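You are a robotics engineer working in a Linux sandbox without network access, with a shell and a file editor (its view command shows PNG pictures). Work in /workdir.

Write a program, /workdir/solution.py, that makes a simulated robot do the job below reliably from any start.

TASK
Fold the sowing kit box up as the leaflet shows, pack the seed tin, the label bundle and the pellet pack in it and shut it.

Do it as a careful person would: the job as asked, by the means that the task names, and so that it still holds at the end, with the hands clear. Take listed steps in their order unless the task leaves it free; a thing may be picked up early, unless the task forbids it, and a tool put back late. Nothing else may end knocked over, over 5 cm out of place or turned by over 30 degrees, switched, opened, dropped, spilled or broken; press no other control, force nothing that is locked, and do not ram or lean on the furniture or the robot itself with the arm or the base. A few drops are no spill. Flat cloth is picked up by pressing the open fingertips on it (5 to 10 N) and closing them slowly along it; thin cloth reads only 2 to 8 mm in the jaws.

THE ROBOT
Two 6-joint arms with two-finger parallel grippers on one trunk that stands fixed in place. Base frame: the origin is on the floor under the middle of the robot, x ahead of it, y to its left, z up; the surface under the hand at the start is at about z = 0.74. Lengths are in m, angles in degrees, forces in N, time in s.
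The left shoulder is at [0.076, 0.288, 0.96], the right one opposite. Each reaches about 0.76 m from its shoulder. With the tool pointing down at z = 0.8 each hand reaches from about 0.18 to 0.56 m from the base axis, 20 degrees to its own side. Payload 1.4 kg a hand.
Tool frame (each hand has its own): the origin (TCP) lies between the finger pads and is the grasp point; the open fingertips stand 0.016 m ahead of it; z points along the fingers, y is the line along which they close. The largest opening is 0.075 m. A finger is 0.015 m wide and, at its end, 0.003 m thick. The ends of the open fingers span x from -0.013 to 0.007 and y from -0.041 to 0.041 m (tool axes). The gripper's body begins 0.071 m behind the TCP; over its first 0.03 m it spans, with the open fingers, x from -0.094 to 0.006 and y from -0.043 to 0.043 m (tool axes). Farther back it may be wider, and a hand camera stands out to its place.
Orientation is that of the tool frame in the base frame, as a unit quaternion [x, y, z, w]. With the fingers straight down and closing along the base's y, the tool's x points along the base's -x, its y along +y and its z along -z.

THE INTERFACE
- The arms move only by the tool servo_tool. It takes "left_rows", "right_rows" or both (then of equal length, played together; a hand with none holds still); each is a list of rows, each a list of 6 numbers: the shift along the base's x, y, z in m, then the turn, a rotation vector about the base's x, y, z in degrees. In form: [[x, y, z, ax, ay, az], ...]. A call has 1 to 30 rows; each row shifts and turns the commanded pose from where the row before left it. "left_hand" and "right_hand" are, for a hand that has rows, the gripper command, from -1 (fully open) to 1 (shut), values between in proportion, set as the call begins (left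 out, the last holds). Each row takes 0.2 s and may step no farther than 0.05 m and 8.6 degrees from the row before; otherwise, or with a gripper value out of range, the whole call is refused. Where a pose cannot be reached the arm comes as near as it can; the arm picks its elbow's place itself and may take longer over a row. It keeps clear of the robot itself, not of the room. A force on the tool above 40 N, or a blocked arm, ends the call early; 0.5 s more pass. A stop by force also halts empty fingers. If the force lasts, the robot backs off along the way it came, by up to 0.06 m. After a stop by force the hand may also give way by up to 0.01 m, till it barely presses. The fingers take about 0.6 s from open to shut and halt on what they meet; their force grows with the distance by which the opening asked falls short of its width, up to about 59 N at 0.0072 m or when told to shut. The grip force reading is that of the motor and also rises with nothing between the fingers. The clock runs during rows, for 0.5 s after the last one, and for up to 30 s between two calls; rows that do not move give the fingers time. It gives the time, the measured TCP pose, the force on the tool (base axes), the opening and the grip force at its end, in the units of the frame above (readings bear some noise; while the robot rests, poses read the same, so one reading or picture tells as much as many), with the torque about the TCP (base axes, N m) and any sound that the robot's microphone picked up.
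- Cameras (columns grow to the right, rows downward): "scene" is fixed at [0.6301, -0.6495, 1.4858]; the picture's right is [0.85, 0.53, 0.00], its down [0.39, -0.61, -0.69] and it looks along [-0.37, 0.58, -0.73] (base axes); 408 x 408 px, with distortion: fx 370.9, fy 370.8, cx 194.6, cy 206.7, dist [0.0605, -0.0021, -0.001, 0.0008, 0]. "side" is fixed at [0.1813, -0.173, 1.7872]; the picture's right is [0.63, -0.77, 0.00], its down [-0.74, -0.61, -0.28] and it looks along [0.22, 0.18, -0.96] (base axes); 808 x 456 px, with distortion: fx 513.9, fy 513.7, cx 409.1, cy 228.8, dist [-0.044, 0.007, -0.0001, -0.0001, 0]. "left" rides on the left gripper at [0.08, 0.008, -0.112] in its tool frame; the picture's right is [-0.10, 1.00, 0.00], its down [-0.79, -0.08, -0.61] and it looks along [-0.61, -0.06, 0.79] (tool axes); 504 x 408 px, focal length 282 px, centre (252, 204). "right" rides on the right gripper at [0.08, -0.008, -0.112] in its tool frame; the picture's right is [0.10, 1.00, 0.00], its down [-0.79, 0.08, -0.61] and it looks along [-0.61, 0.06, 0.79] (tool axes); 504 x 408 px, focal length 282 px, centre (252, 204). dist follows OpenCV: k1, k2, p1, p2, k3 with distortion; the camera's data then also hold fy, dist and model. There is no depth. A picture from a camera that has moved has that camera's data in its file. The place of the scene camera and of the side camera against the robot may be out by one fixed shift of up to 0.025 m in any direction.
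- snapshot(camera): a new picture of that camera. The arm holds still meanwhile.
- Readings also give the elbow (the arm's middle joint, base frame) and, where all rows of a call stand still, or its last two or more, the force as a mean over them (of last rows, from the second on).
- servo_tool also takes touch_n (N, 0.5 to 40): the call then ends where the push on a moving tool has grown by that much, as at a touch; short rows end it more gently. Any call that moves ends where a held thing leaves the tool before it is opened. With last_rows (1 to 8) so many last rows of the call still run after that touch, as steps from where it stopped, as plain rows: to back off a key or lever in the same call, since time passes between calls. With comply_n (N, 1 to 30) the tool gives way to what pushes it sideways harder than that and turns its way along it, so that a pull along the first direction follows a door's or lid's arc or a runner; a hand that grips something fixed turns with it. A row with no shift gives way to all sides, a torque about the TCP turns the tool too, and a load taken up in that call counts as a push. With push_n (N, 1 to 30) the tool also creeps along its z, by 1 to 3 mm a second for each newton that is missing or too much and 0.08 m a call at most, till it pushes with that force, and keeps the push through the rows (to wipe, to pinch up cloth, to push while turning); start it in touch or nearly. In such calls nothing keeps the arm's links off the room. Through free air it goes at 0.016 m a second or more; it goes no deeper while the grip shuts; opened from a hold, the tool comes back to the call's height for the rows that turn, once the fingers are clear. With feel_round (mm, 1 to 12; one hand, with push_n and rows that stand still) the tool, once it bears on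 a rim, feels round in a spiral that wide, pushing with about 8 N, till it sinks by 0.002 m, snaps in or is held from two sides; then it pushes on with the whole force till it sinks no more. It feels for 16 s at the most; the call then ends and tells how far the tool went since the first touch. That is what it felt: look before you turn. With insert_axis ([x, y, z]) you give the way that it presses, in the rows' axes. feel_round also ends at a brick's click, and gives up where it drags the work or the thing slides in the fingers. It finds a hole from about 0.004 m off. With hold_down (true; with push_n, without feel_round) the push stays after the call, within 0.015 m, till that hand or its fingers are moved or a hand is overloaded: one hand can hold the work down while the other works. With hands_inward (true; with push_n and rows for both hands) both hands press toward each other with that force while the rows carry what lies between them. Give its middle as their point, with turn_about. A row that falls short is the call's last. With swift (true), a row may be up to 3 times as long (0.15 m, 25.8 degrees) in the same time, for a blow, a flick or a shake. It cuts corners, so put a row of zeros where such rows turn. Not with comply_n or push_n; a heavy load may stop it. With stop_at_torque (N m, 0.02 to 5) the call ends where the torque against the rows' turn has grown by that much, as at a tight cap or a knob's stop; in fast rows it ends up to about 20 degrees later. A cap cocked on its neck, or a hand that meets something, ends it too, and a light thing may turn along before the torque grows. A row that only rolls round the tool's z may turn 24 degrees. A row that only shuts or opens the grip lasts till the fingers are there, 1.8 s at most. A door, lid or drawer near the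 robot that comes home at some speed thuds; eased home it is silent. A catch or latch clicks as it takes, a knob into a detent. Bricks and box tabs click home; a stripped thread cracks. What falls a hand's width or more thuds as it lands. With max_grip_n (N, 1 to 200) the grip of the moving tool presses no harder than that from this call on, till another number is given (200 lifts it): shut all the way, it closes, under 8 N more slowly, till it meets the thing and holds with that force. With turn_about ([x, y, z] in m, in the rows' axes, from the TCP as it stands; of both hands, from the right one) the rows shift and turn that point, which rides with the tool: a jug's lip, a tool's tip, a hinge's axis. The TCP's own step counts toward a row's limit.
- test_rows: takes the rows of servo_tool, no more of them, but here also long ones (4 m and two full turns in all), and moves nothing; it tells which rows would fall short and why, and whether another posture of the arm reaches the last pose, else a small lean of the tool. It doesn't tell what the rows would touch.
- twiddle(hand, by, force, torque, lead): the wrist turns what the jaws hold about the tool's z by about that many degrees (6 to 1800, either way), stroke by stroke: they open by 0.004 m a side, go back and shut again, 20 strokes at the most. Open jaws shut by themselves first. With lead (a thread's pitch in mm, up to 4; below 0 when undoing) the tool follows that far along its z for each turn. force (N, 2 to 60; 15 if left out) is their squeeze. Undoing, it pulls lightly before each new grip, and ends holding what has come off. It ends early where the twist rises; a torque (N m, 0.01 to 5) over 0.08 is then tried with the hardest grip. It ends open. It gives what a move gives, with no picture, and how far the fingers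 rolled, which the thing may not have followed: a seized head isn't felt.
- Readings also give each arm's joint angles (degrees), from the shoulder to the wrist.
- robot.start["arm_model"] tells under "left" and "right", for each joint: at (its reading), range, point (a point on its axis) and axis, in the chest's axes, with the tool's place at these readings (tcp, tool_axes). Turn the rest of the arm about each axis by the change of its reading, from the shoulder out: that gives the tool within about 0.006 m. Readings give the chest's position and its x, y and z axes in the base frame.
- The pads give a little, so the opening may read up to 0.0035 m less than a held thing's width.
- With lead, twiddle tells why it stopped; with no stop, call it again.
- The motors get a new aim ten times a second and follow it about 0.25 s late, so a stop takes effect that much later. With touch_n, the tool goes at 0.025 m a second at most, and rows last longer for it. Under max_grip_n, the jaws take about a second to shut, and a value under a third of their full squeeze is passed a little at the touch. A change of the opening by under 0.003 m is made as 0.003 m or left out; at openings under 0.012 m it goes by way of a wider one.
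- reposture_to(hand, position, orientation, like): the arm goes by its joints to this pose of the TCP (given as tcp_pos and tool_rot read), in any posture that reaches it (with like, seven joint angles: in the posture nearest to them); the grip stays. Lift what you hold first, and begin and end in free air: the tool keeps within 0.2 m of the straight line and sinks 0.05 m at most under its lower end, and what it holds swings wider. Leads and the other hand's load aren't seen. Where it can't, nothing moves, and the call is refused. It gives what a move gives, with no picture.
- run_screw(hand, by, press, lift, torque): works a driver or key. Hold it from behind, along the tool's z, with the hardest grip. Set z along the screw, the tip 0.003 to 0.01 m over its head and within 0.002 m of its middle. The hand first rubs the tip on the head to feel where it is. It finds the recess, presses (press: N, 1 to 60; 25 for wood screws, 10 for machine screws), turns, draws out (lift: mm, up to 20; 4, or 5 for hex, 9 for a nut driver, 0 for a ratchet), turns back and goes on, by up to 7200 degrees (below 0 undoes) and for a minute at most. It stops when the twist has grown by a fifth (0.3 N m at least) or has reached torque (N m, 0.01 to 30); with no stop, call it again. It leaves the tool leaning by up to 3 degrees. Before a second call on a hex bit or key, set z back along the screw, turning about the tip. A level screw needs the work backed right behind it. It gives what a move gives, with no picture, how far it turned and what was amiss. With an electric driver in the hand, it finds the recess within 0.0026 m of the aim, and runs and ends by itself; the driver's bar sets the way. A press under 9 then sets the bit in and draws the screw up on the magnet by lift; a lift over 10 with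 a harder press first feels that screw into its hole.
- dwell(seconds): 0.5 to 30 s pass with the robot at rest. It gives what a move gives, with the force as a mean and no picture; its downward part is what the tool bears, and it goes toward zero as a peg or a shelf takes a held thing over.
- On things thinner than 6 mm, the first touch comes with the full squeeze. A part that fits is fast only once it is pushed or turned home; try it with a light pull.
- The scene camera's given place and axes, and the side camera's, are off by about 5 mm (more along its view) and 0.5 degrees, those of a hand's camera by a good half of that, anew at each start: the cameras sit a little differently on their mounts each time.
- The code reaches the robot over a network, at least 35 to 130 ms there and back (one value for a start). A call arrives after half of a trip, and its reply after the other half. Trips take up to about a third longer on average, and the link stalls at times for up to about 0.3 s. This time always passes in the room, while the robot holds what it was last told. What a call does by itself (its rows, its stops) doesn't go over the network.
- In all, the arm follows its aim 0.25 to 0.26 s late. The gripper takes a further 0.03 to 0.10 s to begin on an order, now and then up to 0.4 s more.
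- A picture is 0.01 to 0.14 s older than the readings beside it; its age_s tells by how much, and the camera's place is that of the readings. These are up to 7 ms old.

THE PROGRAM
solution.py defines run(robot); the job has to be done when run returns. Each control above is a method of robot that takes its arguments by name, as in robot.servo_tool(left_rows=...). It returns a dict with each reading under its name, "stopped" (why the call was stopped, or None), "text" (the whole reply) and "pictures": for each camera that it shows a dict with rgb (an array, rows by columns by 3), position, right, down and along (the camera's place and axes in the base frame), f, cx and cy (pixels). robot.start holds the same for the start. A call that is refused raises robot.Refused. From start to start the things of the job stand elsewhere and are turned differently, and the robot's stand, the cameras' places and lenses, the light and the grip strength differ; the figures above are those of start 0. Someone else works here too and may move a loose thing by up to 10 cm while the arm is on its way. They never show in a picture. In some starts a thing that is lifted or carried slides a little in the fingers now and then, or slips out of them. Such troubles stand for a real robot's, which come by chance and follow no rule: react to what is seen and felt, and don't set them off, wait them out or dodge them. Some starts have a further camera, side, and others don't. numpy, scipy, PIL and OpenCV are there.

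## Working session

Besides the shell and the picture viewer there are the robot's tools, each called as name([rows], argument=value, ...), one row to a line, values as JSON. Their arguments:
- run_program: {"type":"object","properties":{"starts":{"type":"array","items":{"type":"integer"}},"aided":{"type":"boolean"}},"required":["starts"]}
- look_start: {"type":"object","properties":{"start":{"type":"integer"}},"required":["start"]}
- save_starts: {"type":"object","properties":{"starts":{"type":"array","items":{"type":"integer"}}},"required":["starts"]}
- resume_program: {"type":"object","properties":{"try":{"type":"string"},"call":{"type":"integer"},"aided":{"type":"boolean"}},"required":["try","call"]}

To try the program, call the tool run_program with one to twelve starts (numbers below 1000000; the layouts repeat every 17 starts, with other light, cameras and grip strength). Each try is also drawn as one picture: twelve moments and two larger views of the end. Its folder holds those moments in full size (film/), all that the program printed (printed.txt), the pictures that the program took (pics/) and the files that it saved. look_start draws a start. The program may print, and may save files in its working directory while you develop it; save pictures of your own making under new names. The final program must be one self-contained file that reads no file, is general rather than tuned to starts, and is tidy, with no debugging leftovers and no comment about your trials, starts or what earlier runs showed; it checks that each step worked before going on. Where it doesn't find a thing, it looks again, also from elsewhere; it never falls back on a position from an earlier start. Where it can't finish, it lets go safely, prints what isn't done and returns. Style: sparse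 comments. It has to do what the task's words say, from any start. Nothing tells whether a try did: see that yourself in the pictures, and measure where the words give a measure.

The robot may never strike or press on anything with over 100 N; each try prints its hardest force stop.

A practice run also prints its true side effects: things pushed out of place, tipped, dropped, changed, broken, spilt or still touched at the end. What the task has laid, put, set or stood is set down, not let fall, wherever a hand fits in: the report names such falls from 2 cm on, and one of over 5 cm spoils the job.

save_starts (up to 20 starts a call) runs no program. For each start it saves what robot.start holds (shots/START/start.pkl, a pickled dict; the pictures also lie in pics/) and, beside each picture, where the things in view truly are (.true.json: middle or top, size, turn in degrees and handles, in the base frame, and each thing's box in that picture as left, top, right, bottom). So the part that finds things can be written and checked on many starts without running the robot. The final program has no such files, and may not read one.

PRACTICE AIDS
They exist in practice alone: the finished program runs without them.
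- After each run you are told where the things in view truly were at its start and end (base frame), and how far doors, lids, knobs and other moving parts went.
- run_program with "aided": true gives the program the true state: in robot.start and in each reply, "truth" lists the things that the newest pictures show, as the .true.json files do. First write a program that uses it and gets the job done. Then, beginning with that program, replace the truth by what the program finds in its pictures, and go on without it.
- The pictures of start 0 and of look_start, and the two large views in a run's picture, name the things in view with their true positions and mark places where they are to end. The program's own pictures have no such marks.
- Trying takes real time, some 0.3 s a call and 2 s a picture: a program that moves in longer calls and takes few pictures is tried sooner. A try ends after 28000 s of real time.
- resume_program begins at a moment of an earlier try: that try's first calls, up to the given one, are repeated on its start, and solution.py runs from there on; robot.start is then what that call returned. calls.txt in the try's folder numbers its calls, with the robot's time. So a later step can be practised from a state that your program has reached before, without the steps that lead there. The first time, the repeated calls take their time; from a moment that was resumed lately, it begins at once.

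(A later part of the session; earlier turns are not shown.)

View /workdir/runs/063_start13/film.png

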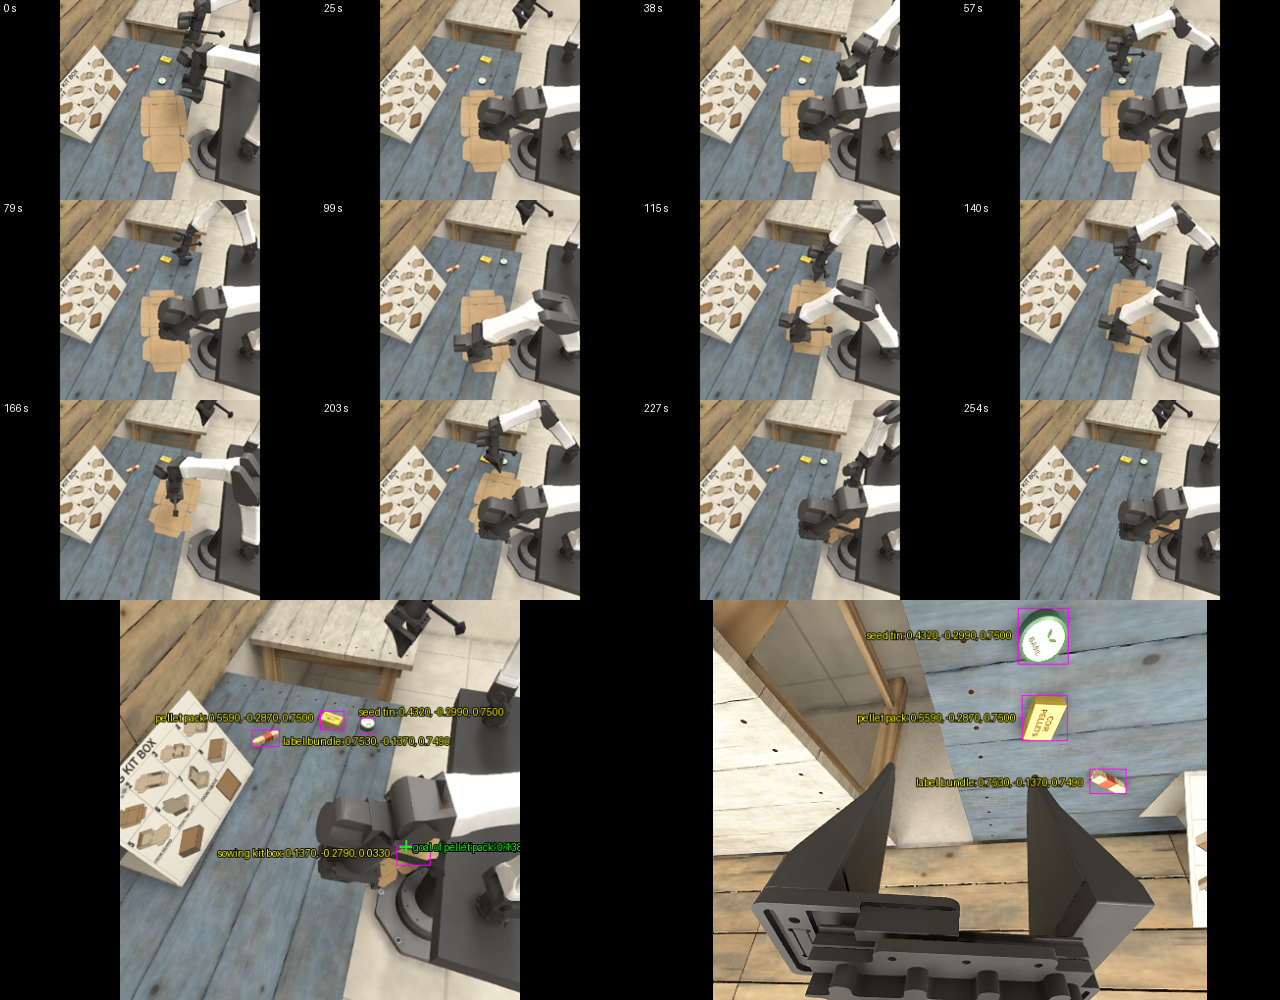

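```bash
cd /workdir; ./oe 063_start16 | sed -n '/STEP lift the left side 1/,/STEP lift the left side 2/p' | cut -c1-120;  ./oe 063_start6 | sed -n '/STEP lift the left side 1/,/STEP lift the right side 2/p' | cut -c1-120; grep -h "^T " runs/062_start0/out.txt | grep -E "g7|g11" | cut -c1-150
```

```text
STEP lift the left side 1
lift left side left 1 10 48 [-75.5 -30.0 3.0]
#206 R[3 447 243] w0 f[0 0 0]  box 377 62 178.8
#207 L[-110 -28 62] w66 f[-1 1 -1]  box 377 62 178.9
#208 L[-111 -26 12] w66 f[0 0 1]
#209 L[-109 -27 8] w66 f[0 1 0]
#210 L[-109 -27 9] w66 f[-4 2 0]
#211 L[-110 -27 3] w66 f[-1 1 -3]
#212 L[-109 -28 0] w66 f[-3 0 -18]
#213 L[-101 -26 0] w51 f[1 0 -20]  box 379 63 178.2
#214 L[-107 -27 1] w38 f[2 -1 -19] LS=2 box 379 63 178.1
#215 L[-112 -25 1] w30 f[-2 1 -19] LS=0 LFE=1 LBE=1 box 377 62 178.9
#216 L[-115 -25 2] w8 f[0 0 -18]  box 377 62 178.8
#217 L[-114 -25 1] w0 f[-1 0 -17]  box 378 62 178.8
#218 L[-114 -25 1] w0 f[-1 1 -18]
  shut 0.0 expected 54.8
  rolled 0.0
#219 L[-146 -26 4] w66 f[1 0 -7]  box 376 62 178.8
#220 L[-142 -25 69] w66 f[-3 1 0]
#221 L[-40 -126 217] w0 f[1 0 0]
#223 R[-43 122 224] w0 f[0 0 0]
LOOK #224 t492 cpu0.5 box 375 63 178.7 err -0.5 1.0 -0.1 LS=0(-2) bundle[-8 -1]9
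STEP lift the left side 2
STEP lift the left side 1
lift left side right 1 30 42 [-75.5 0.0 3.0]
#99 R[-108 3 64] w66 f[0 0 0]
#100 R[-107 5 16] w66 f[0 1 0]
#101 R[-109 4 13] w66 f[1 0 -1]
#102 R[-114 1 4] w66 f[0 1 -4]
#103 R[-117 -3 2] w66 f[-2 0 -17]
#104 R[-110 -2 1] w46 f[1 1 -21]  box 414 -47 1.0
#105 R[-111 -4 2] w40 f[2 1 -18] LS=1
#106 R[-113 -3 2] w38 f[3 1 -19]
#107 R[-113 -3 2] w36 f[2 0 -20]
#108 R[-113 -3 2] w36 f[2 1 -19]
  shut 36.2 expected 54.8
#109 R[-101 -3 21] w35 f[1 1 -22] LS=44
  rolled 35.3
#110 R[-111 -2 30] w66 f[0 -1 -4] FW=1 LS=11
#111 R[-117 -1 77] w66 f[0 -1 1] LS=13
#112 R[-129 -142 219] w0 f[0 0 0]  box 414 -47 1.1
#114 L[-123 143 222] w0 f[0 0 -1]
LOOK #115 t239 cpu0.4 box 414 -48 1.1 err -0.1 -1.4 0.0 LS=13
STEP lift the right side 1
lift right side right -1 -30 48 [75.5 -0.0 3.0]
#116 L[-42 432 251] w0 f[0 0 1]
#117 R[110 2 67] w66 f[2 0 0]  box 414 -47 1.0
#118 R[111 4 18] w66 f[-1 -2 0]
#119 R[110 4 14] w66 f[0 0 -1]
#120 R[109 2 5] w66 f[2 1 -3]
#121 R[107 1 2] w66 f[-1 0 -17]
#122 R[102 2 2] w53 f[-3 -1 -16] RS=1 box 416 -47 1.0
#123 R[109 1 2] w39 f[0 -1 -16] FW=0 RS=3 box 414 -48 1.0
#124 R[110 1 3] w35 f[0 2 -15] RS=4
#125 R[111 2 3] w34 f[-3 0 -18] RS=3
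#126 R[111 2 3] w33 f[-1 0 -16] RS=4
#127 R[112 2 3] w31 f[-1 0 -17] RS=3
#128 R[112 2 3] w31 f[-2 0 -16]
  shut 31.3 expected 54.8
#129 R[94 1 4] w0 f[-1 -1 -5] RS=0 RFE=1 box 416 -48 1.0
  rolled 0.0
#130 R[116 1 30] w66 f[-1 -1 -5]  box 416 -48 0.9
#131 R[128 3 77] w66 f[5 2 2]  box 414 -48 0.2
#132 R[44 -129 218] w0 f[-1 0 -1]
#134 L[42 134 221] w0 f[1 0 0]
LOOK #135 t278 cpu0.5 box 413 -49 0.6 err -1.0 -1.0 0.3 LS=13
STEP lift the right side 2
T RS r i9 g7 r2.6 p19 b3 FAIL pin-6.9 roll1.4 w54.8 g4 a0.8 f-19 -> pin-2.3 roll21.9 w34.4 g0 a0.1 f-15
T RS r i9 g7 r8 p19 b3 FAIL pin-10.0 roll0.9 w57.7 g10 a0.0 f-19 -> pin-9.7 roll21.2 w32.2 g0 a1.5 f-16
T RS r i3 g7 r2.6 p19 b3 OK   pin-4.6 roll0.7 w53.3 g4 a2.3 f-19 -> pin0.1 roll24.3 w45.9 g7 a26.3 f-14
T RS r i3 g7 r8 p19 b3 OK   pin-5.8 roll0.1 w53.3 g8 a7.0 f-19 -> pin-2.8 roll19.7 w49.2 g5 a25.8 f-14
T RS r i16 g7 r2.6 p19 b3 FAIL stopped in row 3 (right hand): the force on the tool passed 
T RS r i16 g7 r8 p19 b3 OK   pin-17.7 roll0.3 w65.9 g7 a8.6 f-21 -> pin-14.5 roll14.3 w59.6 g7 a25.7 f-17
T RS r i9 g11 r2.6 p19 b3 FAIL pin-11.3 roll0.1 w59.9 g11 a8.0 f-21 -> pin-6.8 roll16.1 w37.7 g0 a9.3 f-18
T RS r i9 g11 r8 p19 b3 FAIL pin-10.3 roll-0.4 w57.3 g12 a10.0 f-21 -> pin-1.3 roll13.5 w23.3 g0 a9.6 f-18
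T RS r i3 g11 r2.6 p19 b3 OK   pin-5.2 roll-0.3 w52.9 g8 a10.7 f-22 -> pin-1.1 roll15.9 w47.4 g7 a26.9 f-20
T RS r i3 g11 r8 p19 b3 FAIL pin-5.1 roll-0.3 w53.3 g11 a10.5 f-22 -> pin0.8 roll16.0 w38.9 g0 a9.7 f-17
T RS r i16 g11 r2.6 p19 b3 OK   pin-18.3 roll-0.3 w65.9 g10 a10.9 f-21 -> pin-17.3 roll12.3 w62.5 g7 a28.4 f-19
T RS r i16 g11 r8 p19 b3 OK   pin-17.9 roll0.0 w66.2 g7 a11.7 f-22 -> pin-15.6 roll11.8 w60.7 g8 a27.2 f-19
T RS r i9 g16 r2.6 p19 b3 OK   pin-11.7 roll-0.4 w59.6 g11 a11.8 f-20 -> pin-2.2 roll13.3 w48.8 g0 a15.2 f-13
T RS r i3 g16 r8 p19 b3 FAIL pin-4.8 roll-0.4 w53.6 g11 a8.5 f-19 -> pin-0.2 roll16.8 w27.8 g0 a10.3 f-13
T LS l i9 g7 r2.6 p19 b3 FAIL stopped in row 2 (left hand): the force on the tool passed i
T LS l i9 g7 r8 p19 b3 FAIL pin-4.8 roll0.7 w54.0 g8 a0.6 f-22 -> pin-4.0 roll21.4 w39.2 g0 a4.3 f-20
T LS l i3 g7 r2.6 p19 b3 OK   pin3.7 roll-0.0 w45.9 g10 a5.0 f-22 -> pin0.7 roll20.4 w45.5 g7 a25.4 f-22
T LS l i3 g7 r8 p19 b3 OK   pin4.6 roll0.1 w44.8 g7 a6.3 f-21 -> pin2.0 roll19.3 w44.4 g6 a25.5 f-22
T LS l i16 g7 r2.6 p19 b3 OK   pin-8.2 roll0.1 w57.7 g9 a6.4 f-22 -> pin-8.6 roll15.3 w54.8 g10 a25.0 f-21
T LS l i16 g7 r8 p19 b3 OK   pin-10.5 roll-0.5 w60.3 g10 a7.9 f-21 -> pin-10.3 roll13.5 w56.6 g10 a25.8 f-21
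T LS l i9 g11 r2.6 p19 b3 OK   pin-4.6 roll0.1 w53.3 g12 a10.0 f-22 -> pin-1.3 roll14.5 w47.4 g9 a24.2 f-20
T LS l i9 g11 r8 p19 b3 OK   pin-4.2 roll-0.4 w53.3 g12 a9.4 f-20 -> pin-5.7 roll13.9 w52.5 g7 a26.1 f-21
T LS l i3 g11 r2.6 p19 b3 OK   pin0.9 roll-0.2 w47.7 g11 a10.4 f-20 -> pin-1.2 roll15.1 w47.4 g7 a26.7 f-20
T LS l i3 g11 r8 p19 b3 OK   pin0.3 roll-0.1 w47.7 g12 a10.9 f-20 -> pin-1.4 roll14.7 w47.0 g8 a26.8 f-20
T LS l i16 g11 r2.6 p19 b3 OK   pin-11.2 roll-0.2 w59.9 g12 a11.8 f-21 -> pin-10.4 roll10.9 w56.6 g10 a25.8 f-20
T LS l i16 g11 r8 p19 b3 OK   pin-10.9 roll-0.3 w59.9 g11 a11.8 f-21 -> pin-8.1 roll11.4 w54.4 g10 a25.0 f-20
T LS l i9 g16 r8 p19 b3 OK   pin-4.2 roll-0.2 w52.5 g11 a12.2 f-22 -> pin-4.8 roll11.8 w51.1 g10 a26.0 f-20
T LS l i3 g16 r2.6 p19 b3 OK   pin2.0 roll-0.1 w47.0 g11 a11.9 f-21 -> pin1.6 roll13.8 w44.8 g15 a26.0 f-21
```

```bash
cd /workdir; W=200 ./ss 063_start0 | sed -n '/lift the right side 1/,$p' | grep -v contact | sed -E 's/ +(ed tin|bundle|t pack)\[[-0-9 ]*\]-?[0-9]*//g; s/cpu[0-9.]+ //' | cut -c1-170
```

```text
STEP lift the right side 1
lift right side right -1 -10 48 [75.5 -30.0 3.0]
  shut 37.4 expected 54.8
  rolled 37.0
LOOK #132 t281 box 381 -45 -0.3 err -1.3 -1.7 -0.0 LS=16 RS=16(-2)
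STEP fold the left side up 1
left side right 1 0 0 -25 hold left [40.0 60.0 3.0] [-0.00 0.67 0.74]
LOOK #162 t332 box 385 -47 2.1 err -2.5 -0.9 0.0 LS=87 LFE=-35 LBE=-35 RS=16
STEP fold the right side up 1
right side right -1 -30 0 -10 hold left [-10.0 100.0 3.0] [0.01 0.26 0.97]
LOOK #202 t392 box 385 -47 1.7 err -0.1 -0.6 -0.2 LS=87 LFE=-35 LBE=-35 RS=90 RFE=-20 RBE=-20
STEP lift the inner wall 1
lift inner wall right -1 -10 48 [-20.0 -128.0 3.0]
  shut 36.3 expected 49.8
  rolled 36.3
LOOK #220 t428 box 385 -50 1.9 err -1.0 -1.6 0.0 IW=20 LS=86 LFE=-35 LBE=-35 RS=90 RFE=-20 RBE=-20
STEP turn the left front ear in 1
left front ear right 270.0 30.0 300.0 0.8 hold left [-0.0 60.0 3.0] [0.00 0.26 0.97]
LOOK #255 t482 box 385 -49 1.9 err -1.1 -1.1 -0.1 IW=20 LS=82 LFE=82 LBE=-35 RS=90 RFE=-20 RBE=-20
STEP turn the right front ear in 1
right front ear right 180.0 0.0 0.0 0.45 hold left [-0.0 100.0 3.0] [0.00 0.26 0.97]
LOOK #286 t528 box 386 -49 1.9 err -0.0 -1.2 0.0 IW=20 LS=84(-2) LFE=82 LBE=-35 RS=82 RFE=76(+2) RBE=-20
STEP turn the left back ear in 1
left back ear left 45.0 15.0 210.0 0.0 hold right [-0.0 -100.0 3.0] [-0.18 -0.18 0.97]
LOOK #322 t584 box 386 -49 1.9 err -0.4 -1.0 -0.1 IW=20 LS=82 LFE=82 LBE=83 RS=82 RFE=76 RBE=-20
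STEP turn the right back ear in 1
right back ear left 135.0 15.0 30.0 0.0 hold right [-0.0 -100.0 3.0] [-0.18 -0.18 0.97]
LOOK #357 t631 box 386 -49 1.9 err 0.0 -0.9 0.0 IW=20 LS=82 LFE=82 LBE=83 RS=80 RFE=76 RBE=76
STEP push the left side upright 1
left side right 225.0 15.0 90.0 0.0 hold left [0.0 150.0 3.0] [-0.00 -0.00 1.00]
LOOK #374 t663 box 386 -49 1.8 err -0.5 -1.4 -0.2 IW=20 LS=86(-4) LFE=82(-2) LBE=83 RS=80 RFE=76 RBE=76
STEP push the right side upright 1
right side right 270.0 15.0 0.0 0.0 hold left [-0.0 150.0 3.0] [-0.00 -0.00 1.00]
LOOK #392 t694 box 386 -49 1.8 err -0.1 -0.8 -0.1 IW=20 LS=86 LFE=82 LBE=83 RS=90 RFE=76 RBE=76
STEP fold the front wall up 1
front right -1 0 hold left [-0.0 40.0 3.0] [-0.18 0.19 0.97]
LOOK #422 t741 box 385 -48 2.0 err -1.0 -0.2 -0.1 FW=47(-4) WT=1(+4) IW=22(+3) LS=84(-2) LFE=82 LBE=83 RS=81(+2) RFE=79(-3) RBE=76
STEP push the left side upright 2
left side right 225.0 15.0 90.0 0.0 hold left [-0.0 150.0 3.0] [-0.00 -0.00 1.00]
LOOK #440 t775 box 385 -50 1.9 err -0.6 -2.4 -0.2 FW=47 IW=22 LS=86(-2) LFE=83 LBE=83 RS=81 RFE=79 RBE=76
STEP push the right side upright 2
right side right 270.0 15.0 0.0 0.0 hold left [0.0 150.0 3.0] [-0.00 -0.00 1.00]
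LOOK #457 t805 box 384 -51 1.7 err -1.6 -3.0 -0.4 FW=46 IW=22 LS=86 LFE=83 LBE=83 RS=89 RFE=86 RBE=76
STEP roll the front wall over the ears 1
roll 12.2 right -1 0 hold left [0.0 40.0 3.0] [-0.46 0.49 0.74]
#482 L[4 35 12] w0 f[0 -1 0] R[-2 -61 33] w35 f[-0 1 -2] WT=71 IW=50 LFE=93 box 384 -46 2.3 stopped in row 1 (right hand): the held thing left the tool; the commanded pos
#499 L[6 23 13] w0 f[0 0 1] R[-3 -72 23] w18 f[-1 -1 -1] FW=89 WT=84 IW=80 BW=1 box 383 -37 2.1 tilt1 stopped in row 1 (left hand): the arm was blocked; the commanded pos
TROUBLE stopped in row 1 (left hand): the arm was blocked; the commanded pose is now the measured one
LOOK #511 t880 box 376 -34 3.8 err 58.5 107.8 -5.7 FW=89(-24) WT=74(-75) IW=96(-96) BW=-13(+13) L=-9(+9) LS=90(+3) LFE=90(-7) LBE=74(+9) RS=90(-2) RFE=90(-3) RBE=75
STEP put the label bundle aside 2
carry label bundle right [-0.00 -0.00 1.00] to [500 -340 740] 0
HOVER #515 t889 box 318 -142 9.5 err 8.0 -13.0 1.4 FW=52(+37) WT=54(+21) IW=57(+39) BW=0(-13) L=-9? LS=87(+2) LFE=85(+4) LBE=74 RS=90 RFE=87(+3) RBE=74
  held 20.0
LOOK #540 t925 box 311 -155 9.2 err 0.8 -26.3 1.0 FW=52(+37) WT=54(+21) IW=57(+39) BW=0(-13) L=-0(-9) LS=87(+2) LFE=85(+4) LBE=74 RS=90 RFE=87(+3) RBE=74
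STEP put the pellet pack aside 1
carry pellet pack right [-0.00 -0.00 1.00] to [340 -380 740] 0
HOVER #544 t932 box 310 -129 8.2 err 0.0 0.0 0.1 FW=52 WT=54 IW=57 LS=87 LFE=85 LBE=74 RS=90 RFE=87 RBE=74
  held 44.4
LOOK #566 t963 box 309 -131 7.8 err -1.3 -1.7 -0.2 FW=52 WT=54 IW=57 LS=87 LFE=85 LBE=74 RS=90 RFE=87 RBE=74
STEP slide the box within reach 3
shift 70.8 [38 45 -4] left [-8 245 3] [0.18 0.18 0.97] right [-6 -5 3] [-0.00 -0.00 1.00]
LOOK #591 t1005 box 351 -81 5.0 err -0.6 -3.3 0.1 FW=50(+2) WT=53 IW=56 LS=87 LFE=84 LBE=74 RS=89 RFE=87 RBE=74
STEP slide the box within reach 4
shift 71.1 [34 41 -5] left [-8 245 3] [-0.00 -0.00 1.00] right [-5 -5 3] [-0.00 -0.00 1.00]
LOOK #615 t1047 box 392 -31 1.1 err -0.5 -1.9 -0.0 FW=49 WT=53 IW=56 LS=86 LFE=84 LBE=74 RS=89 RFE=86 RBE=74
STEP roll the front wall over the ears 2
roll 12.5 right -1 0 hold left [0.0 40.0 3.0] [0.01 0.50 0.87]
LOOK #653 t1106 box 391 -28 1.0 err -2.0 1.3 -0.0 FW=52(-2) WT=54(+28) IW=57(-33) LS=87(-5) LFE=85 LBE=74 RS=90 RFE=87 RBE=74
STEP roll the front wall over the ears 3
roll 12.6 right -1 0 hold left [-0.0 40.0 3.0] [0.01 0.50 0.87]
LOOK #692 t1166 box 392 -33 1.1 err -1.0 -3.5 -0.0 FW=52(+2) WT=54(-37) IW=57(+39) LS=87(-6) LFE=85 LBE=74 RS=90 RFE=87 RBE=74
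STEP roll the front wall over the ears 4
roll 12.6 right -1 0 hold left [-0.0 40.0 3.0] [0.01 0.50 0.87]
LOOK #730 t1224 box 394 -30 0.7 err -1.3 0.9 -0.1 FW=52(-2) WT=54(+28) IW=57(-33) LS=87(-4) LFE=85 LBE=74 RS=90 RFE=87 RBE=74
STEP roll the front wall over the ears 5
roll 12.5 right -1 0 hold left [0.0 40.0 3.0] [0.01 0.50 0.87]
LOOK #770 t1285 box 395 -32 0.8 err -1.6 1.2 -0.1 FW=52(-2) WT=54(+27) IW=57(-31) LS=87(-3) LFE=85 LBE=74 RS=90 RFE=87 RBE=74
STEP roll the front wall over the ears 6
roll 12.5 right -1 0 hold left [0.0 40.0 3.0] [0.01 0.50 0.87]
LOOK #810 t1347 box 398 -33 0.7 err -1.2 0.6 -0.2 FW=52(-2) WT=54(+28) IW=57(-32) LS=87(-2) LFE=85 LBE=74 RS=90(+2) RFE=87 RBE=74
STEP roll the front wall over the ears 7
roll 12.4 right -1 0 hold left [0.0 40.0 3.0] [0.01 0.50 0.87]
LOOK #849 t1408 box 400 -35 0.5 err -0.5 1.0 -0.2 FW=52(-2) WT=54(+27) IW=56(-31) LS=87(-3) LFE=85 LBE=74 RS=90 RFE=87 RBE=74
STEP roll the front wall over the ears 8
roll 12.4 right -1 0 hold left [-0.0 40.0 3.0] [0.00 0.50 0.87]
LOOK #888 t1468 box 403 -37 0.4 err -1.0 1.1 -0.3 FW=52(-2) WT=54(+28) IW=57(-32) LS=87(-5) LFE=85 LBE=74 RS=90(+2) RFE=87 RBE=74
FAILED roll the front wall over the ears every try failed
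```

```bash
cd /workdir; W=200 ./ss 063_start4 | sed -n '/fold the left side up 1/,$p' | grep -v contact | sed -E 's/ +(ed tin|bundle|t pack)\[[-0-9 ]*\]-?[0-9]*//g; s/cpu[0-9.]+ //' | cut -c1-150; cat dev/rec.py
```

```text
STEP fold the left side up 1
left side right 1 0 0 -10 hold left [40.0 100.0 3.0] [0.01 0.67 0.74]
LOOK #326 t658 box 446 -42 3.5 err 3.6 -1.9 0.3 LS=92 LFE=-34 LBE=-34 RS=26
STEP fold the right side up 1
right side right 1 -30 0 -10 hold left [-10.0 60.0 3.0] [0.02 0.26 0.97]
LOOK #365 t719 box 443 -40 3.3 err 1.5 -0.0 0.1 LS=92 LFE=-34 LBE=-34 RS=85 RFE=-6 RBE=-8
STEP lift the inner wall 1
lift inner wall right -1 -10 48 [-20.0 -128.0 3.0]
  shut 39.1 expected 49.8
  rolled 38.8
LOOK #383 t757 box 443 -47 2.7 err 0.5 -1.4 -0.1 IW=20 LS=92 LFE=-34 LBE=-34 RS=85 RFE=-6 RBE=-8
STEP turn the left front ear in 1
left front ear right 225.0 30.0 300.0 0.45 hold left [-0.0 60.0 3.0] [0.00 0.26 0.97]
LOOK #401 t795 box 447 -44 4.0 err 2.5 0.9 0.1 IW=18 LS=92 LFE=-6 LBE=-34 RS=85 RFE=-6 RBE=-8
STEP turn the left front ear in 2
left front ear right 225.0 30.0 300.0 0.45 hold left [0.0 60.0 3.0] [0.00 0.26 0.97]
LOOK #430 t838 box 448 -43 4.0 err 2.5 1.0 0.2 IW=18 LS=81 LFE=79 LBE=-34 RS=85 RFE=-6 RBE=-8
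STEP turn the right front ear in 1
right front ear right 225.0 15.0 0.0 0.45 hold left [-0.0 100.0 3.0] [0.00 0.26 0.97]
LOOK #461 t883 box 447 -44 3.8 err 1.9 0.4 -0.0 IW=18 LS=84(-3) LFE=79 LBE=-34 RS=75(+2) RFE=80 RBE=-8
STEP turn the left back ear in 1
left back ear left 135.0 15.0 240.0 0.0 hold right [-0.0 -100.0 3.0] [-0.00 -0.50 0.87]
LOOK #495 t934 box 446 -44 3.7 err 1.3 -0.1 -0.1 IW=18 LS=89(-2) LFE=79 LBE=71(-2) RS=75 RFE=80 RBE=-8
STEP turn the right back ear in 1
right back ear left 90.0 42.0 300.0 0.0 hold right [-0.0 -100.0 3.0] [-0.00 -0.26 0.97]
LOOK #526 t981 box 446 -43 3.6 err 0.9 0.7 -0.1 IW=18 LS=89 LFE=79 LBE=71 RS=71 RFE=80 RBE=78
STEP push the right side upright 1
right side left 135.0 30.0 0.0 0.0 hold right [-0.0 -100.0 3.0] [-0.18 -0.18 0.97]
LOOK #545 t1014 box 445 -44 3.7 err 0.5 0.5 -0.0 IW=18 LS=89 LFE=79 LBE=71 RS=86 RFE=80 RBE=78(-2)
STEP fold the front wall up 1
front right -1 0 hold left [0.0 40.0 3.0] [-0.17 0.19 0.97]
LOOK #572 t1060 box 445 -43 3.8 err 1.1 1.5 0.1 FW=47(-4) WT=1(+4) IW=21(+4) LS=84 LFE=82(-2) LBE=71 RS=82(+2) RFE=80 RBE=78
STEP push the right side upright 2
right side right 225.0 15.0 300.0 0.0 hold left [0.0 150.0 3.0] [0.18 0.18 0.97]
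LOOK #587 t1091 box 446 -46 3.8 err 1.7 -1.7 0.1 FW=45(+2) IW=21 LS=84 LFE=81 LBE=71 RS=85 RFE=82 RBE=78
STEP roll the front wall over the ears 1
roll 13.6 right -1 0 hold left [-30.0 40.0 3.0] [-0.50 0.03 0.87]
#622 L[-27 38 11] w0 f[-1 -0 -0] R[1 -71 21] w13 f[3 1 -1] IW=120 BW=2 box 445 -42 3.2 tilt2 stopped in row 2 (right hand): the held thing left the to
#623 L[-30 38 7] w0 f[-1 -0 -0] R[1 -73 17] w12 f[-2 1 -1] FW=91 WT=58 IW=121 BW=1 box 445 -40 3.1 tilt1 stopped in row 1 (right hand): the held thing
#632 R[6 -65 57] w35 f[-1 -1 -1] FW=51 WT=34 IW=75 LFE=86 LBE=70 RS=86 RFE=84 box 441 -38 2.8 stopped in row 6 (left hand): the force on the tool pass
TROUBLE stopped in row 6 (left hand): the force on the tool passed its limit at 40 N (the readings are from after the stop); the commanded pose is now
LOOK #642 t1168 box 441 -39 3.0 err 0.3 -0.6 0.1 FW=51(+42) WT=32(-32) IW=71(-51) LS=88(-4) LFE=86(-4) LBE=70 RS=85(+2) RFE=84 RBE=78
STEP roll the front wall over the ears 2
roll 12.7 right -1 0 hold left [-30.0 40.0 3.0] [0.03 0.67 0.74]
LOOK #679 t1221 box 442 -38 2.8 err 1.5 -0.2 -0.0 FW=41(+4) WT=32(-33) IW=71(+30) LS=91(-6) LFE=87(-2) LBE=70 RS=85(+2) RFE=81(+3) RBE=78
STEP roll the front wall over the ears 3
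roll 13.2 right -1 0 hold left [-30.0 40.0 3.0] [0.03 0.67 0.74]
LOOK #718 t1275 box 441 -38 2.9 err 1.4 -0.1 -0.1 FW=53 WT=32(-10) IW=71(+10) LS=91(-5) LFE=88 LBE=70 RS=85 RFE=84(-3) RBE=78
STEP roll the front wall over the ears 4
roll 13.2 right -1 0 hold left [-30.0 40.0 3.0] [0.03 0.67 0.74]
LOOK #756 t1328 box 440 -34 3.0 err -0.1 3.9 0.0 FW=53(-3) WT=32(+46) IW=71(-51) LS=91(-5) LFE=88 LBE=70 RS=85(+2) RFE=84 RBE=78
STEP roll the front wall over the ears 5
roll 13.1 right -1 0 hold left [-30.0 40.0 3.0] [0.03 0.67 0.74]
LOOK #794 t1381 box 440 -37 3.0 err 1.0 0.9 0.0 FW=42(+2) WT=32(-29) IW=71(+29) LS=91(-5) LFE=87 LBE=68(+2) RS=86 RFE=82(+2) RBE=78
STEP roll the front wall over the ears 6
roll 14.2 right -1 0 hold left [-30.0 40.0 3.0] [0.03 0.67 0.74]
LOOK #832 t1434 box 440 -36 2.8 err 0.8 1.5 -0.0 FW=14 WT=30(-25) IW=68(+25) LS=90(-6) LFE=80(+8) LBE=68 RS=84 RFE=80 RBE=78
STEP fold the front wall up 2
front right -1 0 hold left [-30.0 40.0 3.0] [0.03 0.67 0.74]
LOOK #855 t1472 box 439 -35 2.9 err 1.0 2.9 -0.1 FW=15 WT=29(-24) IW=66(+27) LS=86(-4) LFE=79 LBE=68 RS=84 RFE=80 RBE=78
STEP fold the front wall up 3
front right -1 0 hold left [-30.0 40.0 3.0] [0.03 0.67 0.74]
LOOK #879 t1511 box 439 -36 2.8 err 0.8 1.3 -0.0 FW=15 WT=30(-25) IW=68(+25) LS=85(-3) LFE=79 LBE=68 RS=84 RFE=80 RBE=78
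STEP fold the front wall up 4
front right -1 0 hold left [-30.0 40.0 3.0] [-0.50 0.02 0.87]
LOOK #902 t1549 box 439 -35 2.9 err 0.6 1.7 0.1 FW=15 WT=29(-23) IW=65(+24) LS=85(-2) LFE=79 LBE=68 RS=84 RFE=80 RBE=78
STEP fold the front wall up 5
front right -1 0 hold left [-30.0 40.0 3.0] [-0.50 0.03 0.87]
LOOK #925 t1587 box 438 -35 2.7 err 1.3 1.6 -0.1 FW=15 WT=29(-24) IW=66(+24) LS=85(-3) LFE=79 LBE=68 RS=84 RFE=80 RBE=78
STEP fold the front wall up 6
front right -1 0 hold left [-30.0 40.0 3.0] [-0.50 0.02 0.87]
LOOK #949 t1626 box 438 -35 2.7 err 1.6 1.8 -0.2 FW=15 WT=29(-24) IW=66(+25) LS=85(-3) LFE=79 LBE=68 RS=84 RFE=80 RBE=78
STEP fold the front wall up 7
front right -1 0 hold left [-30.0 40.0 3.0] [-0.50 0.02 0.87]
LOOK #973 t1666 box 437 -35 2.7 err 1.4 2.1 -0.1 FW=15 WT=29(-24) IW=66(+25) LS=85(-2) LFE=79 LBE=68 RS=84 RFE=80 RBE=78
STEP fold the front wall up 8
front right -1 0 hold left [-30.0 40.0 3.0] [-0.50 0.02 0.87]
LOOK #997 t1705 box 437 -35 2.8 err 1.3 2.4 -0.0 FW=15 WT=29(-24) IW=66(+25) LS=84(-2) LFE=79 LBE=68 RS=84 RFE=80 RBE=78
FAILED fold the front wall up every try failed
import sys;sys.path.insert(0,'/workdir/dev')
from plan import *
import cv2,json
def records(run):
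    f=open(glob.glob(f'/workdir/runs/{run}*/rec.pkl')[0],'rb');out=[]
    try:
        while True: out.append(pickle.load(f))
    except EOFError: return out
def job_of(d,run=None):
    class R: start=pickle.load(open('/workdir/shots/0/start.pkl','rb'))
    j=Job(R());restore(j,d);return j
def views_of(r,j):
    V=[]
    for h,p,w in r['shots']:
        p=dict(p);p['rgb']=cv2.imdecode(np.frombuffer(p['rgb'],'u1'),1)
        v=View(h,p,j.eyes.mounts[h],w,j.eyes.tints.get(h));j.eyes.tints[h]=v.tint;j.eyes.place(v);V.append(v)
    return V
def true_box(r):
    s=Spy.__new__(Spy);s.truth=r['truth'];s.fresh={k:r['truth'][k] for k in r['seen']};return s.box()
def draw(v,box=None,items=(),k=1):
    im=cv2.resize(np.clip(v.rgb,0,255).astype('u1'),None,fx=k,fy=k,interpolation=cv2.INTER_CUBIC)
    if box:
        p,uv,n,o,outer=v.edges(box,PANELS)
        for a,b in zip(uv,outer): cv2.circle(im,tuple((a*k*16-8).astype(int)),12,(255,0,0) if b else (0,255,0),-1,cv2.LINE_AA,4)
    for i in items:
        for sh in (1,0.22)[:1+('bundle' in i.name)]: cv2.polylines(im,[cv2.convexHull((v.project(i.points(sh))*k*16-8).astype('i4'))],True,(255,0,255),1,cv2.LINE_AA,4)
    return im
def save(ims,cols=3,name='m'):
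    ims=list(ims);ims+=[0*ims[0]]*(-len(ims)%cols)
    cv2.imwrite(f'/workdir/pics/{name}.png',np.vstack([np.hstack(ims[i:i+cols]) for i in range(0,len(ims),cols)])[...,::-1])
```

```bash
cd /workdir; ./oe 063_start0 | sed -n '/STEP roll the front wall over the ears 1/,/^LOOK/p' | sed 's/ff .*felt/felt/' | cut -c1-190;  ./oe 063_start0 | sed -n '/STEP roll the front wall over the ears 2/,/^LOOK/p' | sed 's/ff .*felt/felt/'| cut -c1-170 | sed -n '8,36p'
```

```text
STEP roll the front wall over the ears 1
roll 12.2 right -1 0 hold left [0.0 40.0 3.0] [-0.46 0.49 0.74]
#458 R[-33 -334 242] w0 f[-1 1 0]
#459 L[0 41 78] w0 f[0 0 0]
#460 L[1 41 19] w0 f[0 0 -1]
#461 L[1 38 15] w0 f[0 -1 0]
#462 L[4 35 17] w0 f[0 0 0]
#463 L[0 38 7] w0 f[3 -2 -6]  box 386 -48 1.9
#464 L[0 43 5] w0 f[-2 2 -7] FW=45 LFE=84 LBE=82 box 385 -47 2.7
#465 R[-3 -177 124] w56 f[2 1 0]  box 385 -46 2.7
#466 R[-2 -177 63] w56 f[-1 1 0]
#467 L[0 41 5] w0 f[-2 2 -8] R[-2 -161 58] w56 f[0 -1 -1] LFE=83 | err 0 0 [-2 -1 0] slid [0 -1 0] felt [-0.1 0.9 -0.6]
#468 L[0 42 5] w0 f[-2 2 -8] R[-4 -155 61] w56 f[1 1 0] FW=48 LFE=84 box 385 -46 2.8 | err 4 3 [0 2 3] felt [-0.1 0 1.0]
#469 L[0 42 5] w0 f[-1 2 -7] R[-4 -147 68] w56 f[-1 0 2] FW=55 LFE=85 RFE=87 | err 7 7 [0 0 -1] felt [0.2 0.1 1.1]
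#470 L[-1 41 5] w0 f[-2 2 -9] R[-3 -136 74] w56 f[0 1 1] FW=61 LFE=86 RS=88 | err 11 12 [-1 -2 -3] slid [-1 -1 0] felt [0.3 0.4 0.8]
#471 L[-1 42 5] w0 f[-2 2 -8] R[-3 -125 79] w56 f[-2 1 0] FW=69 WT=2 LFE=87 RFE=88 | err 16 17 [-1 -2 -6] slid [-1 -1 0] felt [-0.1 0.8 0.6]
#472 L[0 42 5] w0 f[0 2 -8] R[-3 -112 80] w56 f[1 1 0] FW=74 WT=3 IW=25 LS=85 | err 20 21 [0 -2 -6] felt [0 1.7 -1.0]
#473 L[-2 40 5] w0 f[0 1 -9] R[-2 -96 73] w56 f[1 2 -1] FW=82 WT=5 IW=29 LFE=89 RFE=89 | err 24 25 [-2 -5 -1] slid [-2 -2 0] felt [0.1 1.7 -2.2]
#474 L[-1 41 5] w0 f[-1 1 -7] R[-3 -99 60] w56 f[0 1 -2] FW=86 IW=30 | err 28 26 [0 12 9] slid [-1 -1 0] felt [-0.2 1.7 -4.1]
#475 L[-1 42 5] w0 f[-1 1 -7] R[-4 -92 58] w56 f[0 2 -2] FW=90 WT=6 IW=31 LFE=90 RFE=90 | err 29 28 [1 9 8] felt [-0.3 2.1 -3.1]
#476 L[-1 41 6] w0 f[-1 2 -7] R[-4 -89 56] w56 f[1 2 -6] WT=9 IW=36 box 385 -46 2.9 | err 32 32 [1 9 6] slid [0 -1 0] felt [-0.3 2.8 -4.4]
#477 L[0 41 6] w0 f[-2 2 -8] R[-4 -86 52] w56 f[0 3 -6] FW=91 WT=14 IW=46 LFE=91 | err 37 36 [1 10 2] slid [0 -2 0] felt [-0.1 3.3 -6.7]
#478 L[-1 40 6] w0 f[-2 2 -7] R[-4 -81 45] w56 f[1 3 -7] WT=30 IW=49 | err 41 41 [0 7 1] slid [-1 -2 0] felt [0.1 3.9 -7.1]
#479 L[-2 39 6] w0 f[-2 1 -7] R[-4 -72 38] w46 f[0 2 -5] WT=56 IW=47 LS=86 LFE=94 | err 46 46 [0 3 1] slid [-1 -3 0] felt [-0.3 2.5 -5.8]
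#480 L[-1 41 6] w0 f[-1 2 -7] R[-4 -60 35] w38 f[0 1 -3] FW=90 WT=66 IW=45 LS=87 | err 51 49 [1 -7 -2] slid [-1 -2 0] felt [-0.4 1.6 -4.9]
#481 L[-1 41 5] w0 f[-3 1 -8] R[-4 -59 33] w36 f[0 2 -4] WT=69 IW=49 | err 53 51 [1 -7 -2] slid [-1 -1 0] felt [-0.2 2.3 -5.4]
#482 L[4 35 12] w0 f[0 -1 0] R[-2 -61 33] w35 f[0 1 -2] WT=71 IW=50 LFE=93 box 384 -46 2.3 stopped in row 1 (right hand): the held thing left the tool; the commanded pose is now the measured
#483 L[-1 39 4] w0 f[1 -4 -15] R[-2 -60 26] w33 f[2 3 -6] WT=79 IW=51 LS=88 LFE=92 RS=89 | err 55 54 [1 -9 2] slid [-1 -3 0] felt [-0.4 2.3 -4.1]
#484 L[-1 39 5] w0 f[2 -3 -15] R[-2 -62 24] w30 f[0 0 -4] WT=85 IW=52 LS=89 LFE=93 RFE=91 | err 58 56 [1 -9 0] slid [-1 -3 0] felt [-0.2 1.4 -4.0]
#485 L[-1 40 4] w0 f[1 -3 -16] R[-2 -65 22] w28 f[2 1 -4] FW=89 WT=92 IW=53 LFE=90 RFE=90 | err 60 58 [0 -6 0] slid [-1 -2 0] felt [-0.1 0.3 -3.6]
#486 L[-1 40 4] w0 f[2 -3 -16] R[-2 -67 20] w25 f[1 0 -4] FW=88 WT=96 IW=55 LS=90 RS=90 | err 62 60 [0 -6 -1] slid [-2 -2 0] felt [0.2 -0.3 -4.0]
#487 L[-2 40 4] w0 f[1 -2 -16] R[-1 -70 19] w22 f[1 -1 -4] FW=89 WT=97 IW=61 | err 64 62 [-1 -5 -1] slid [-2 -2 0] felt [0.1 -0.9 -4.2]
#488 L[-1 40 3] w0 f[2 -2 -17] R[-2 -71 19] w21 f[0 0 -7] WT=96 IW=63 | err 66 63 [-1 -6 -3] slid [-2 -2 0] felt [0.4 -1.9 -5.2]
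#489 L[0 42 3] w0 f[3 -2 -16] R[-1 -71 19] w20 f[0 -1 -7] FW=90 WT=91 IW=68 | err 67 64 [0 -6 -3] slid [-1 0 0] felt [0.7 -3 -6.4]
#490 L[-1 41 3] w0 f[3 -2 -16] R[-2 -71 19] w21 f[2 0 -8] WT=90 IW=70 | err 68 64 [0 -7 -4] slid [-1 -1 0] felt [1 -3.8 -7.6]
#491 L[0 42 3] w0 f[1 -2 -16] R[-1 -71 19] w21 f[-1 -2 -10] WT=89 | err 68 64 [0 -6 -4] slid [-1 0 0] felt [1.3 -4.7 -8.9]
#492 L[-1 42 3] w0 f[1 0 -16] R[-1 -72 19] w21 f[3 -2 -11] IW=71 | err 68 64 [0 -6 -3] slid [-1 0 0] felt [1.5 -5.5 -10.0]
#493 L[0 42 3] w0 f[1 0 -16] R[-1 -72 19] w21 f[-1 -3 -12] | err 68 65 [0 -6 -3] slid [-1 0 0] felt [1.6 -6.1 -11.0]
#494 L[-1 42 3] w0 f[0 -1 -17] R[-1 -73 18] w21 f[3 -3 -13] WT=88 IW=72 | err 69 65 [-1 -7 -3] slid [-2 0 0] felt [1.7 -7 -11.9]
#495 L[0 43 3] w0 f[1 0 -18] R[-1 -73 18] w21 f[2 -4 -14] | err 69 66 [0 -5 -3] slid [-1 1 0] felt [1.9 -7.7 -13.1]
#496 L[-1 43 2] w0 f[1 1 -17] R[-2 -73 18] w21 f[4 -4 -16] | err 70 67 [0 -6 -4] slid [-1 1 0] felt [2.2 -8.6 -14.2]
#497 L[-1 44 1] w0 f[1 1 -18] R[-1 -74 18] w21 f[0 -6 -17] IW=73 | err 70 67 [-1 -5 -3] slid [-2 2 0] felt [2.3 -9.2 -15.4]
#498 L[-3 44 1] w0 f[0 1 -18] R[-2 -74 18] w21 f[3 -5 -17] WT=87 IW=74 box 385 -46 2.3 | err 70 67 [-1 -4 -4] slid [-2 2 0] felt [2.4 -9.7 -16.6]
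#499 L[6 23 13] w0 f[0 0 1] R[-3 -72 23] w18 f[-1 -1 -1] FW=89 WT=84 IW=80 BW=1 box 383 -37 2.1 tilt1 stopped in row 1 (left hand): the arm was blocked; the commanded pose is now the measure
TROUBLE stopped in row 1 (left hand): the arm was blocked; the commanded pose is now the measured one
#500 L[3 29 8] w0 f[0 0 -1] FW=90 WT=78 IW=87 box 383 -38 2.2 tilt1
#501 L[-25 62 85] w0 f[0 0 1] WT=75 IW=93 LBE=77
#502 R[-3 -72 23] w16 f[-1 -1 -3]
#503 R[-2 -70 21] w28 f[-2 -1 -1] FW=88 WT=77 IW=78 BW=0 LS=89 LFE=89 RBE=75 box 384 -43 2.2
#504 R[-2 -70 21] w28 f[-1 -1 -2]
#505 R[-5 -57 114] w28 f[-3 -1 1] FW=86 WT=73 IW=70 BW=3 L=3 RFE=89 box 388 -58 1.9 tilt17
#506 L[-18 454 233] w0 f[1 0 1] LBE=74
#507 R[-5 -39 236] w28 f[-1 -1 0] FW=83 WT=67 IW=65 BW=2 L=2 box 383 -356 -16.9 tilt36
#508 L[-190 380 244] w0 f[1 0 0] IW=64 box 383 -356 -16.8 tilt36
#510 R[-3 -77 243] w12 f[-1 0 2] FW=89 WT=74 IW=96 BW=-13 L=-9 LS=90 LFE=90 RFE=90 box 318 -142 9.5 tilt20
LOOK #511 t880 cpu1.2 box 376 -34 3.8 err 58.5 107.8 -5.7 FW=89(-24) WT=74(-75) IW=96(-96) BW=-13(+13) L=-9(+9) LS=90(+3) LFE=90(-7) LBE=74(+9) RS=90(-2) RFE=90(-3) RBE=75 bundle[10 1]-2
#621 L[-7 38 5] w0 f[3 -4 -8]
#622 L[-9 41 2] w0 f[3 -1 -18]
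#623 R[1 -109 124] w0 f[1 1 0]  box 393 -29 1.1
#624 R[4 -108 66] w0 f[-1 0 -2]
#625 R[-2 -101 64] w0 f[-1 0 0]
#626 R[-2 -99 65] w0 f[0 0 0]
#627 L[-9 41 2] w0 f[2 0 -16] R[3 -91 63] w0 f[1 0 1] | err 0 0 [-4 8 1] felt [-1.1 3 0.1]
#628 L[-9 40 3] w0 f[3 -3 -17] R[0 -72 65] w0 f[0 1 0] | err 6 8 [-2 -3 -1] slid [0 -2 0] felt [-1.1 3.2 0.1]
#629 L[-9 41 2] w0 f[3 -2 -16] R[-1 -76 58] w40 f[0 0 0]  box 393 -30 1.0 | err 14 15 [-1 -4 -4] slid [0 -1 0] felt [-0.9 3.3 -0.4]
#630 L[-10 40 3] w0 f[2 -2 -15] R[-1 -70 56] w40 f[1 3 -4] FW=52 WT=59 IW=57 LFE=87 RFE=87 | err 21 20 [-1 0 -6] slid [-1 -2 0] felt [-1 4.9 -2.6]
#631 L[-10 39 3] w0 f[3 -3 -15] R[-1 -67 54] w40 f[1 4 -10] FW=54 WT=64 LS=90 LFE=90 RS=90 RFE=88 | err 25 22 [-1 0 -10] slid [-1 -3 0] felt [-1 7.4 -6.3]
#632 L[-10 38 4] w0 f[2 -4 -14] R[-1 -67 53] w40 f[1 5 -12] WT=66 IW=54 | err 27 22 [-1 0 -12] slid [-1 -5 0] felt [-0.6 10.1 -10.7]
#633 L[-10 37 4] w0 f[2 -7 -15] R[-2 -67 53] w40 f[1 6 -14] WT=69 IW=50 | err 27 22 [-1 0 -12] slid [-1 -5 0] felt [-0.3 12 -14.3]
#634 L[-10 37 5] w0 f[2 -8 -16] R[-1 -67 52] w40 f[1 6 -20] FW=53 WT=75 IW=44 | err 27 23 [-1 -1 -11] slid [-1 -6 0] felt [0.1 13.8 -17.8]
#635 L[-10 36 4] w0 f[3 -10 -16] R[-1 -67 52] w40 f[1 6 -20] | err 27 23 [-1 -1 -11] slid [-1 -6 0] felt [0.1 13.7 -17.7]
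#636 R[-2 -78 47] w13 f[0 8 -20] FW=54 LFE=94 RFE=91
#637 R[-2 -78 47] w13 f[0 9 -19]
#638 L[-9 42 2] w0 f[3 -1 -14] R[-1 -79 47] w13 f[1 1 -24] FW=56 WT=60 IW=60 LFE=93
#639 L[-9 42 2] w0 f[1 1 -14] R[-1 -79 48] w13 f[1 0 -24] IW=61
#640 L[-9 42 2] w0 f[1 0 -14] R[-1 -79 49] w13 f[1 0 -23] RFE=90
#641 L[-9 42 2] w0 f[1 -1 -14] R[-1 -79 49] w13 f[2 -1 -24] WT=59 IW=62 LFE=92 RS=91 RFE=89
#642 L[-9 42 2] w0 f[2 0 -15] R[-1 -80 48] w13 f[1 0 -24] LFE=91 RFE=88
#643 L[-9 42 2] w0 f[2 -1 -16] R[0 -80 47] w13 f[2 0 -24]
#644 L[-9 42 2] w0 f[2 0 -16] R[-1 -79 47] w13 f[1 2 -22]
#645 R[0 -84 50] w13 f[-1 -1 -2] FW=53 LFE=88 RS=90
#646 R[-1 -93 50] w35 f[-1 0 -2]
#647 R[-1 -93 50] w35 f[0 1 -3]
#648 R[2 -91 123] w35 f[-1 0 1] FW=52 WT=54 IW=57 LS=87 LFE=85 RFE=87
#649 L[-17 53 62] w0 f[-1 0 1]  box 393 -29 1.0
```

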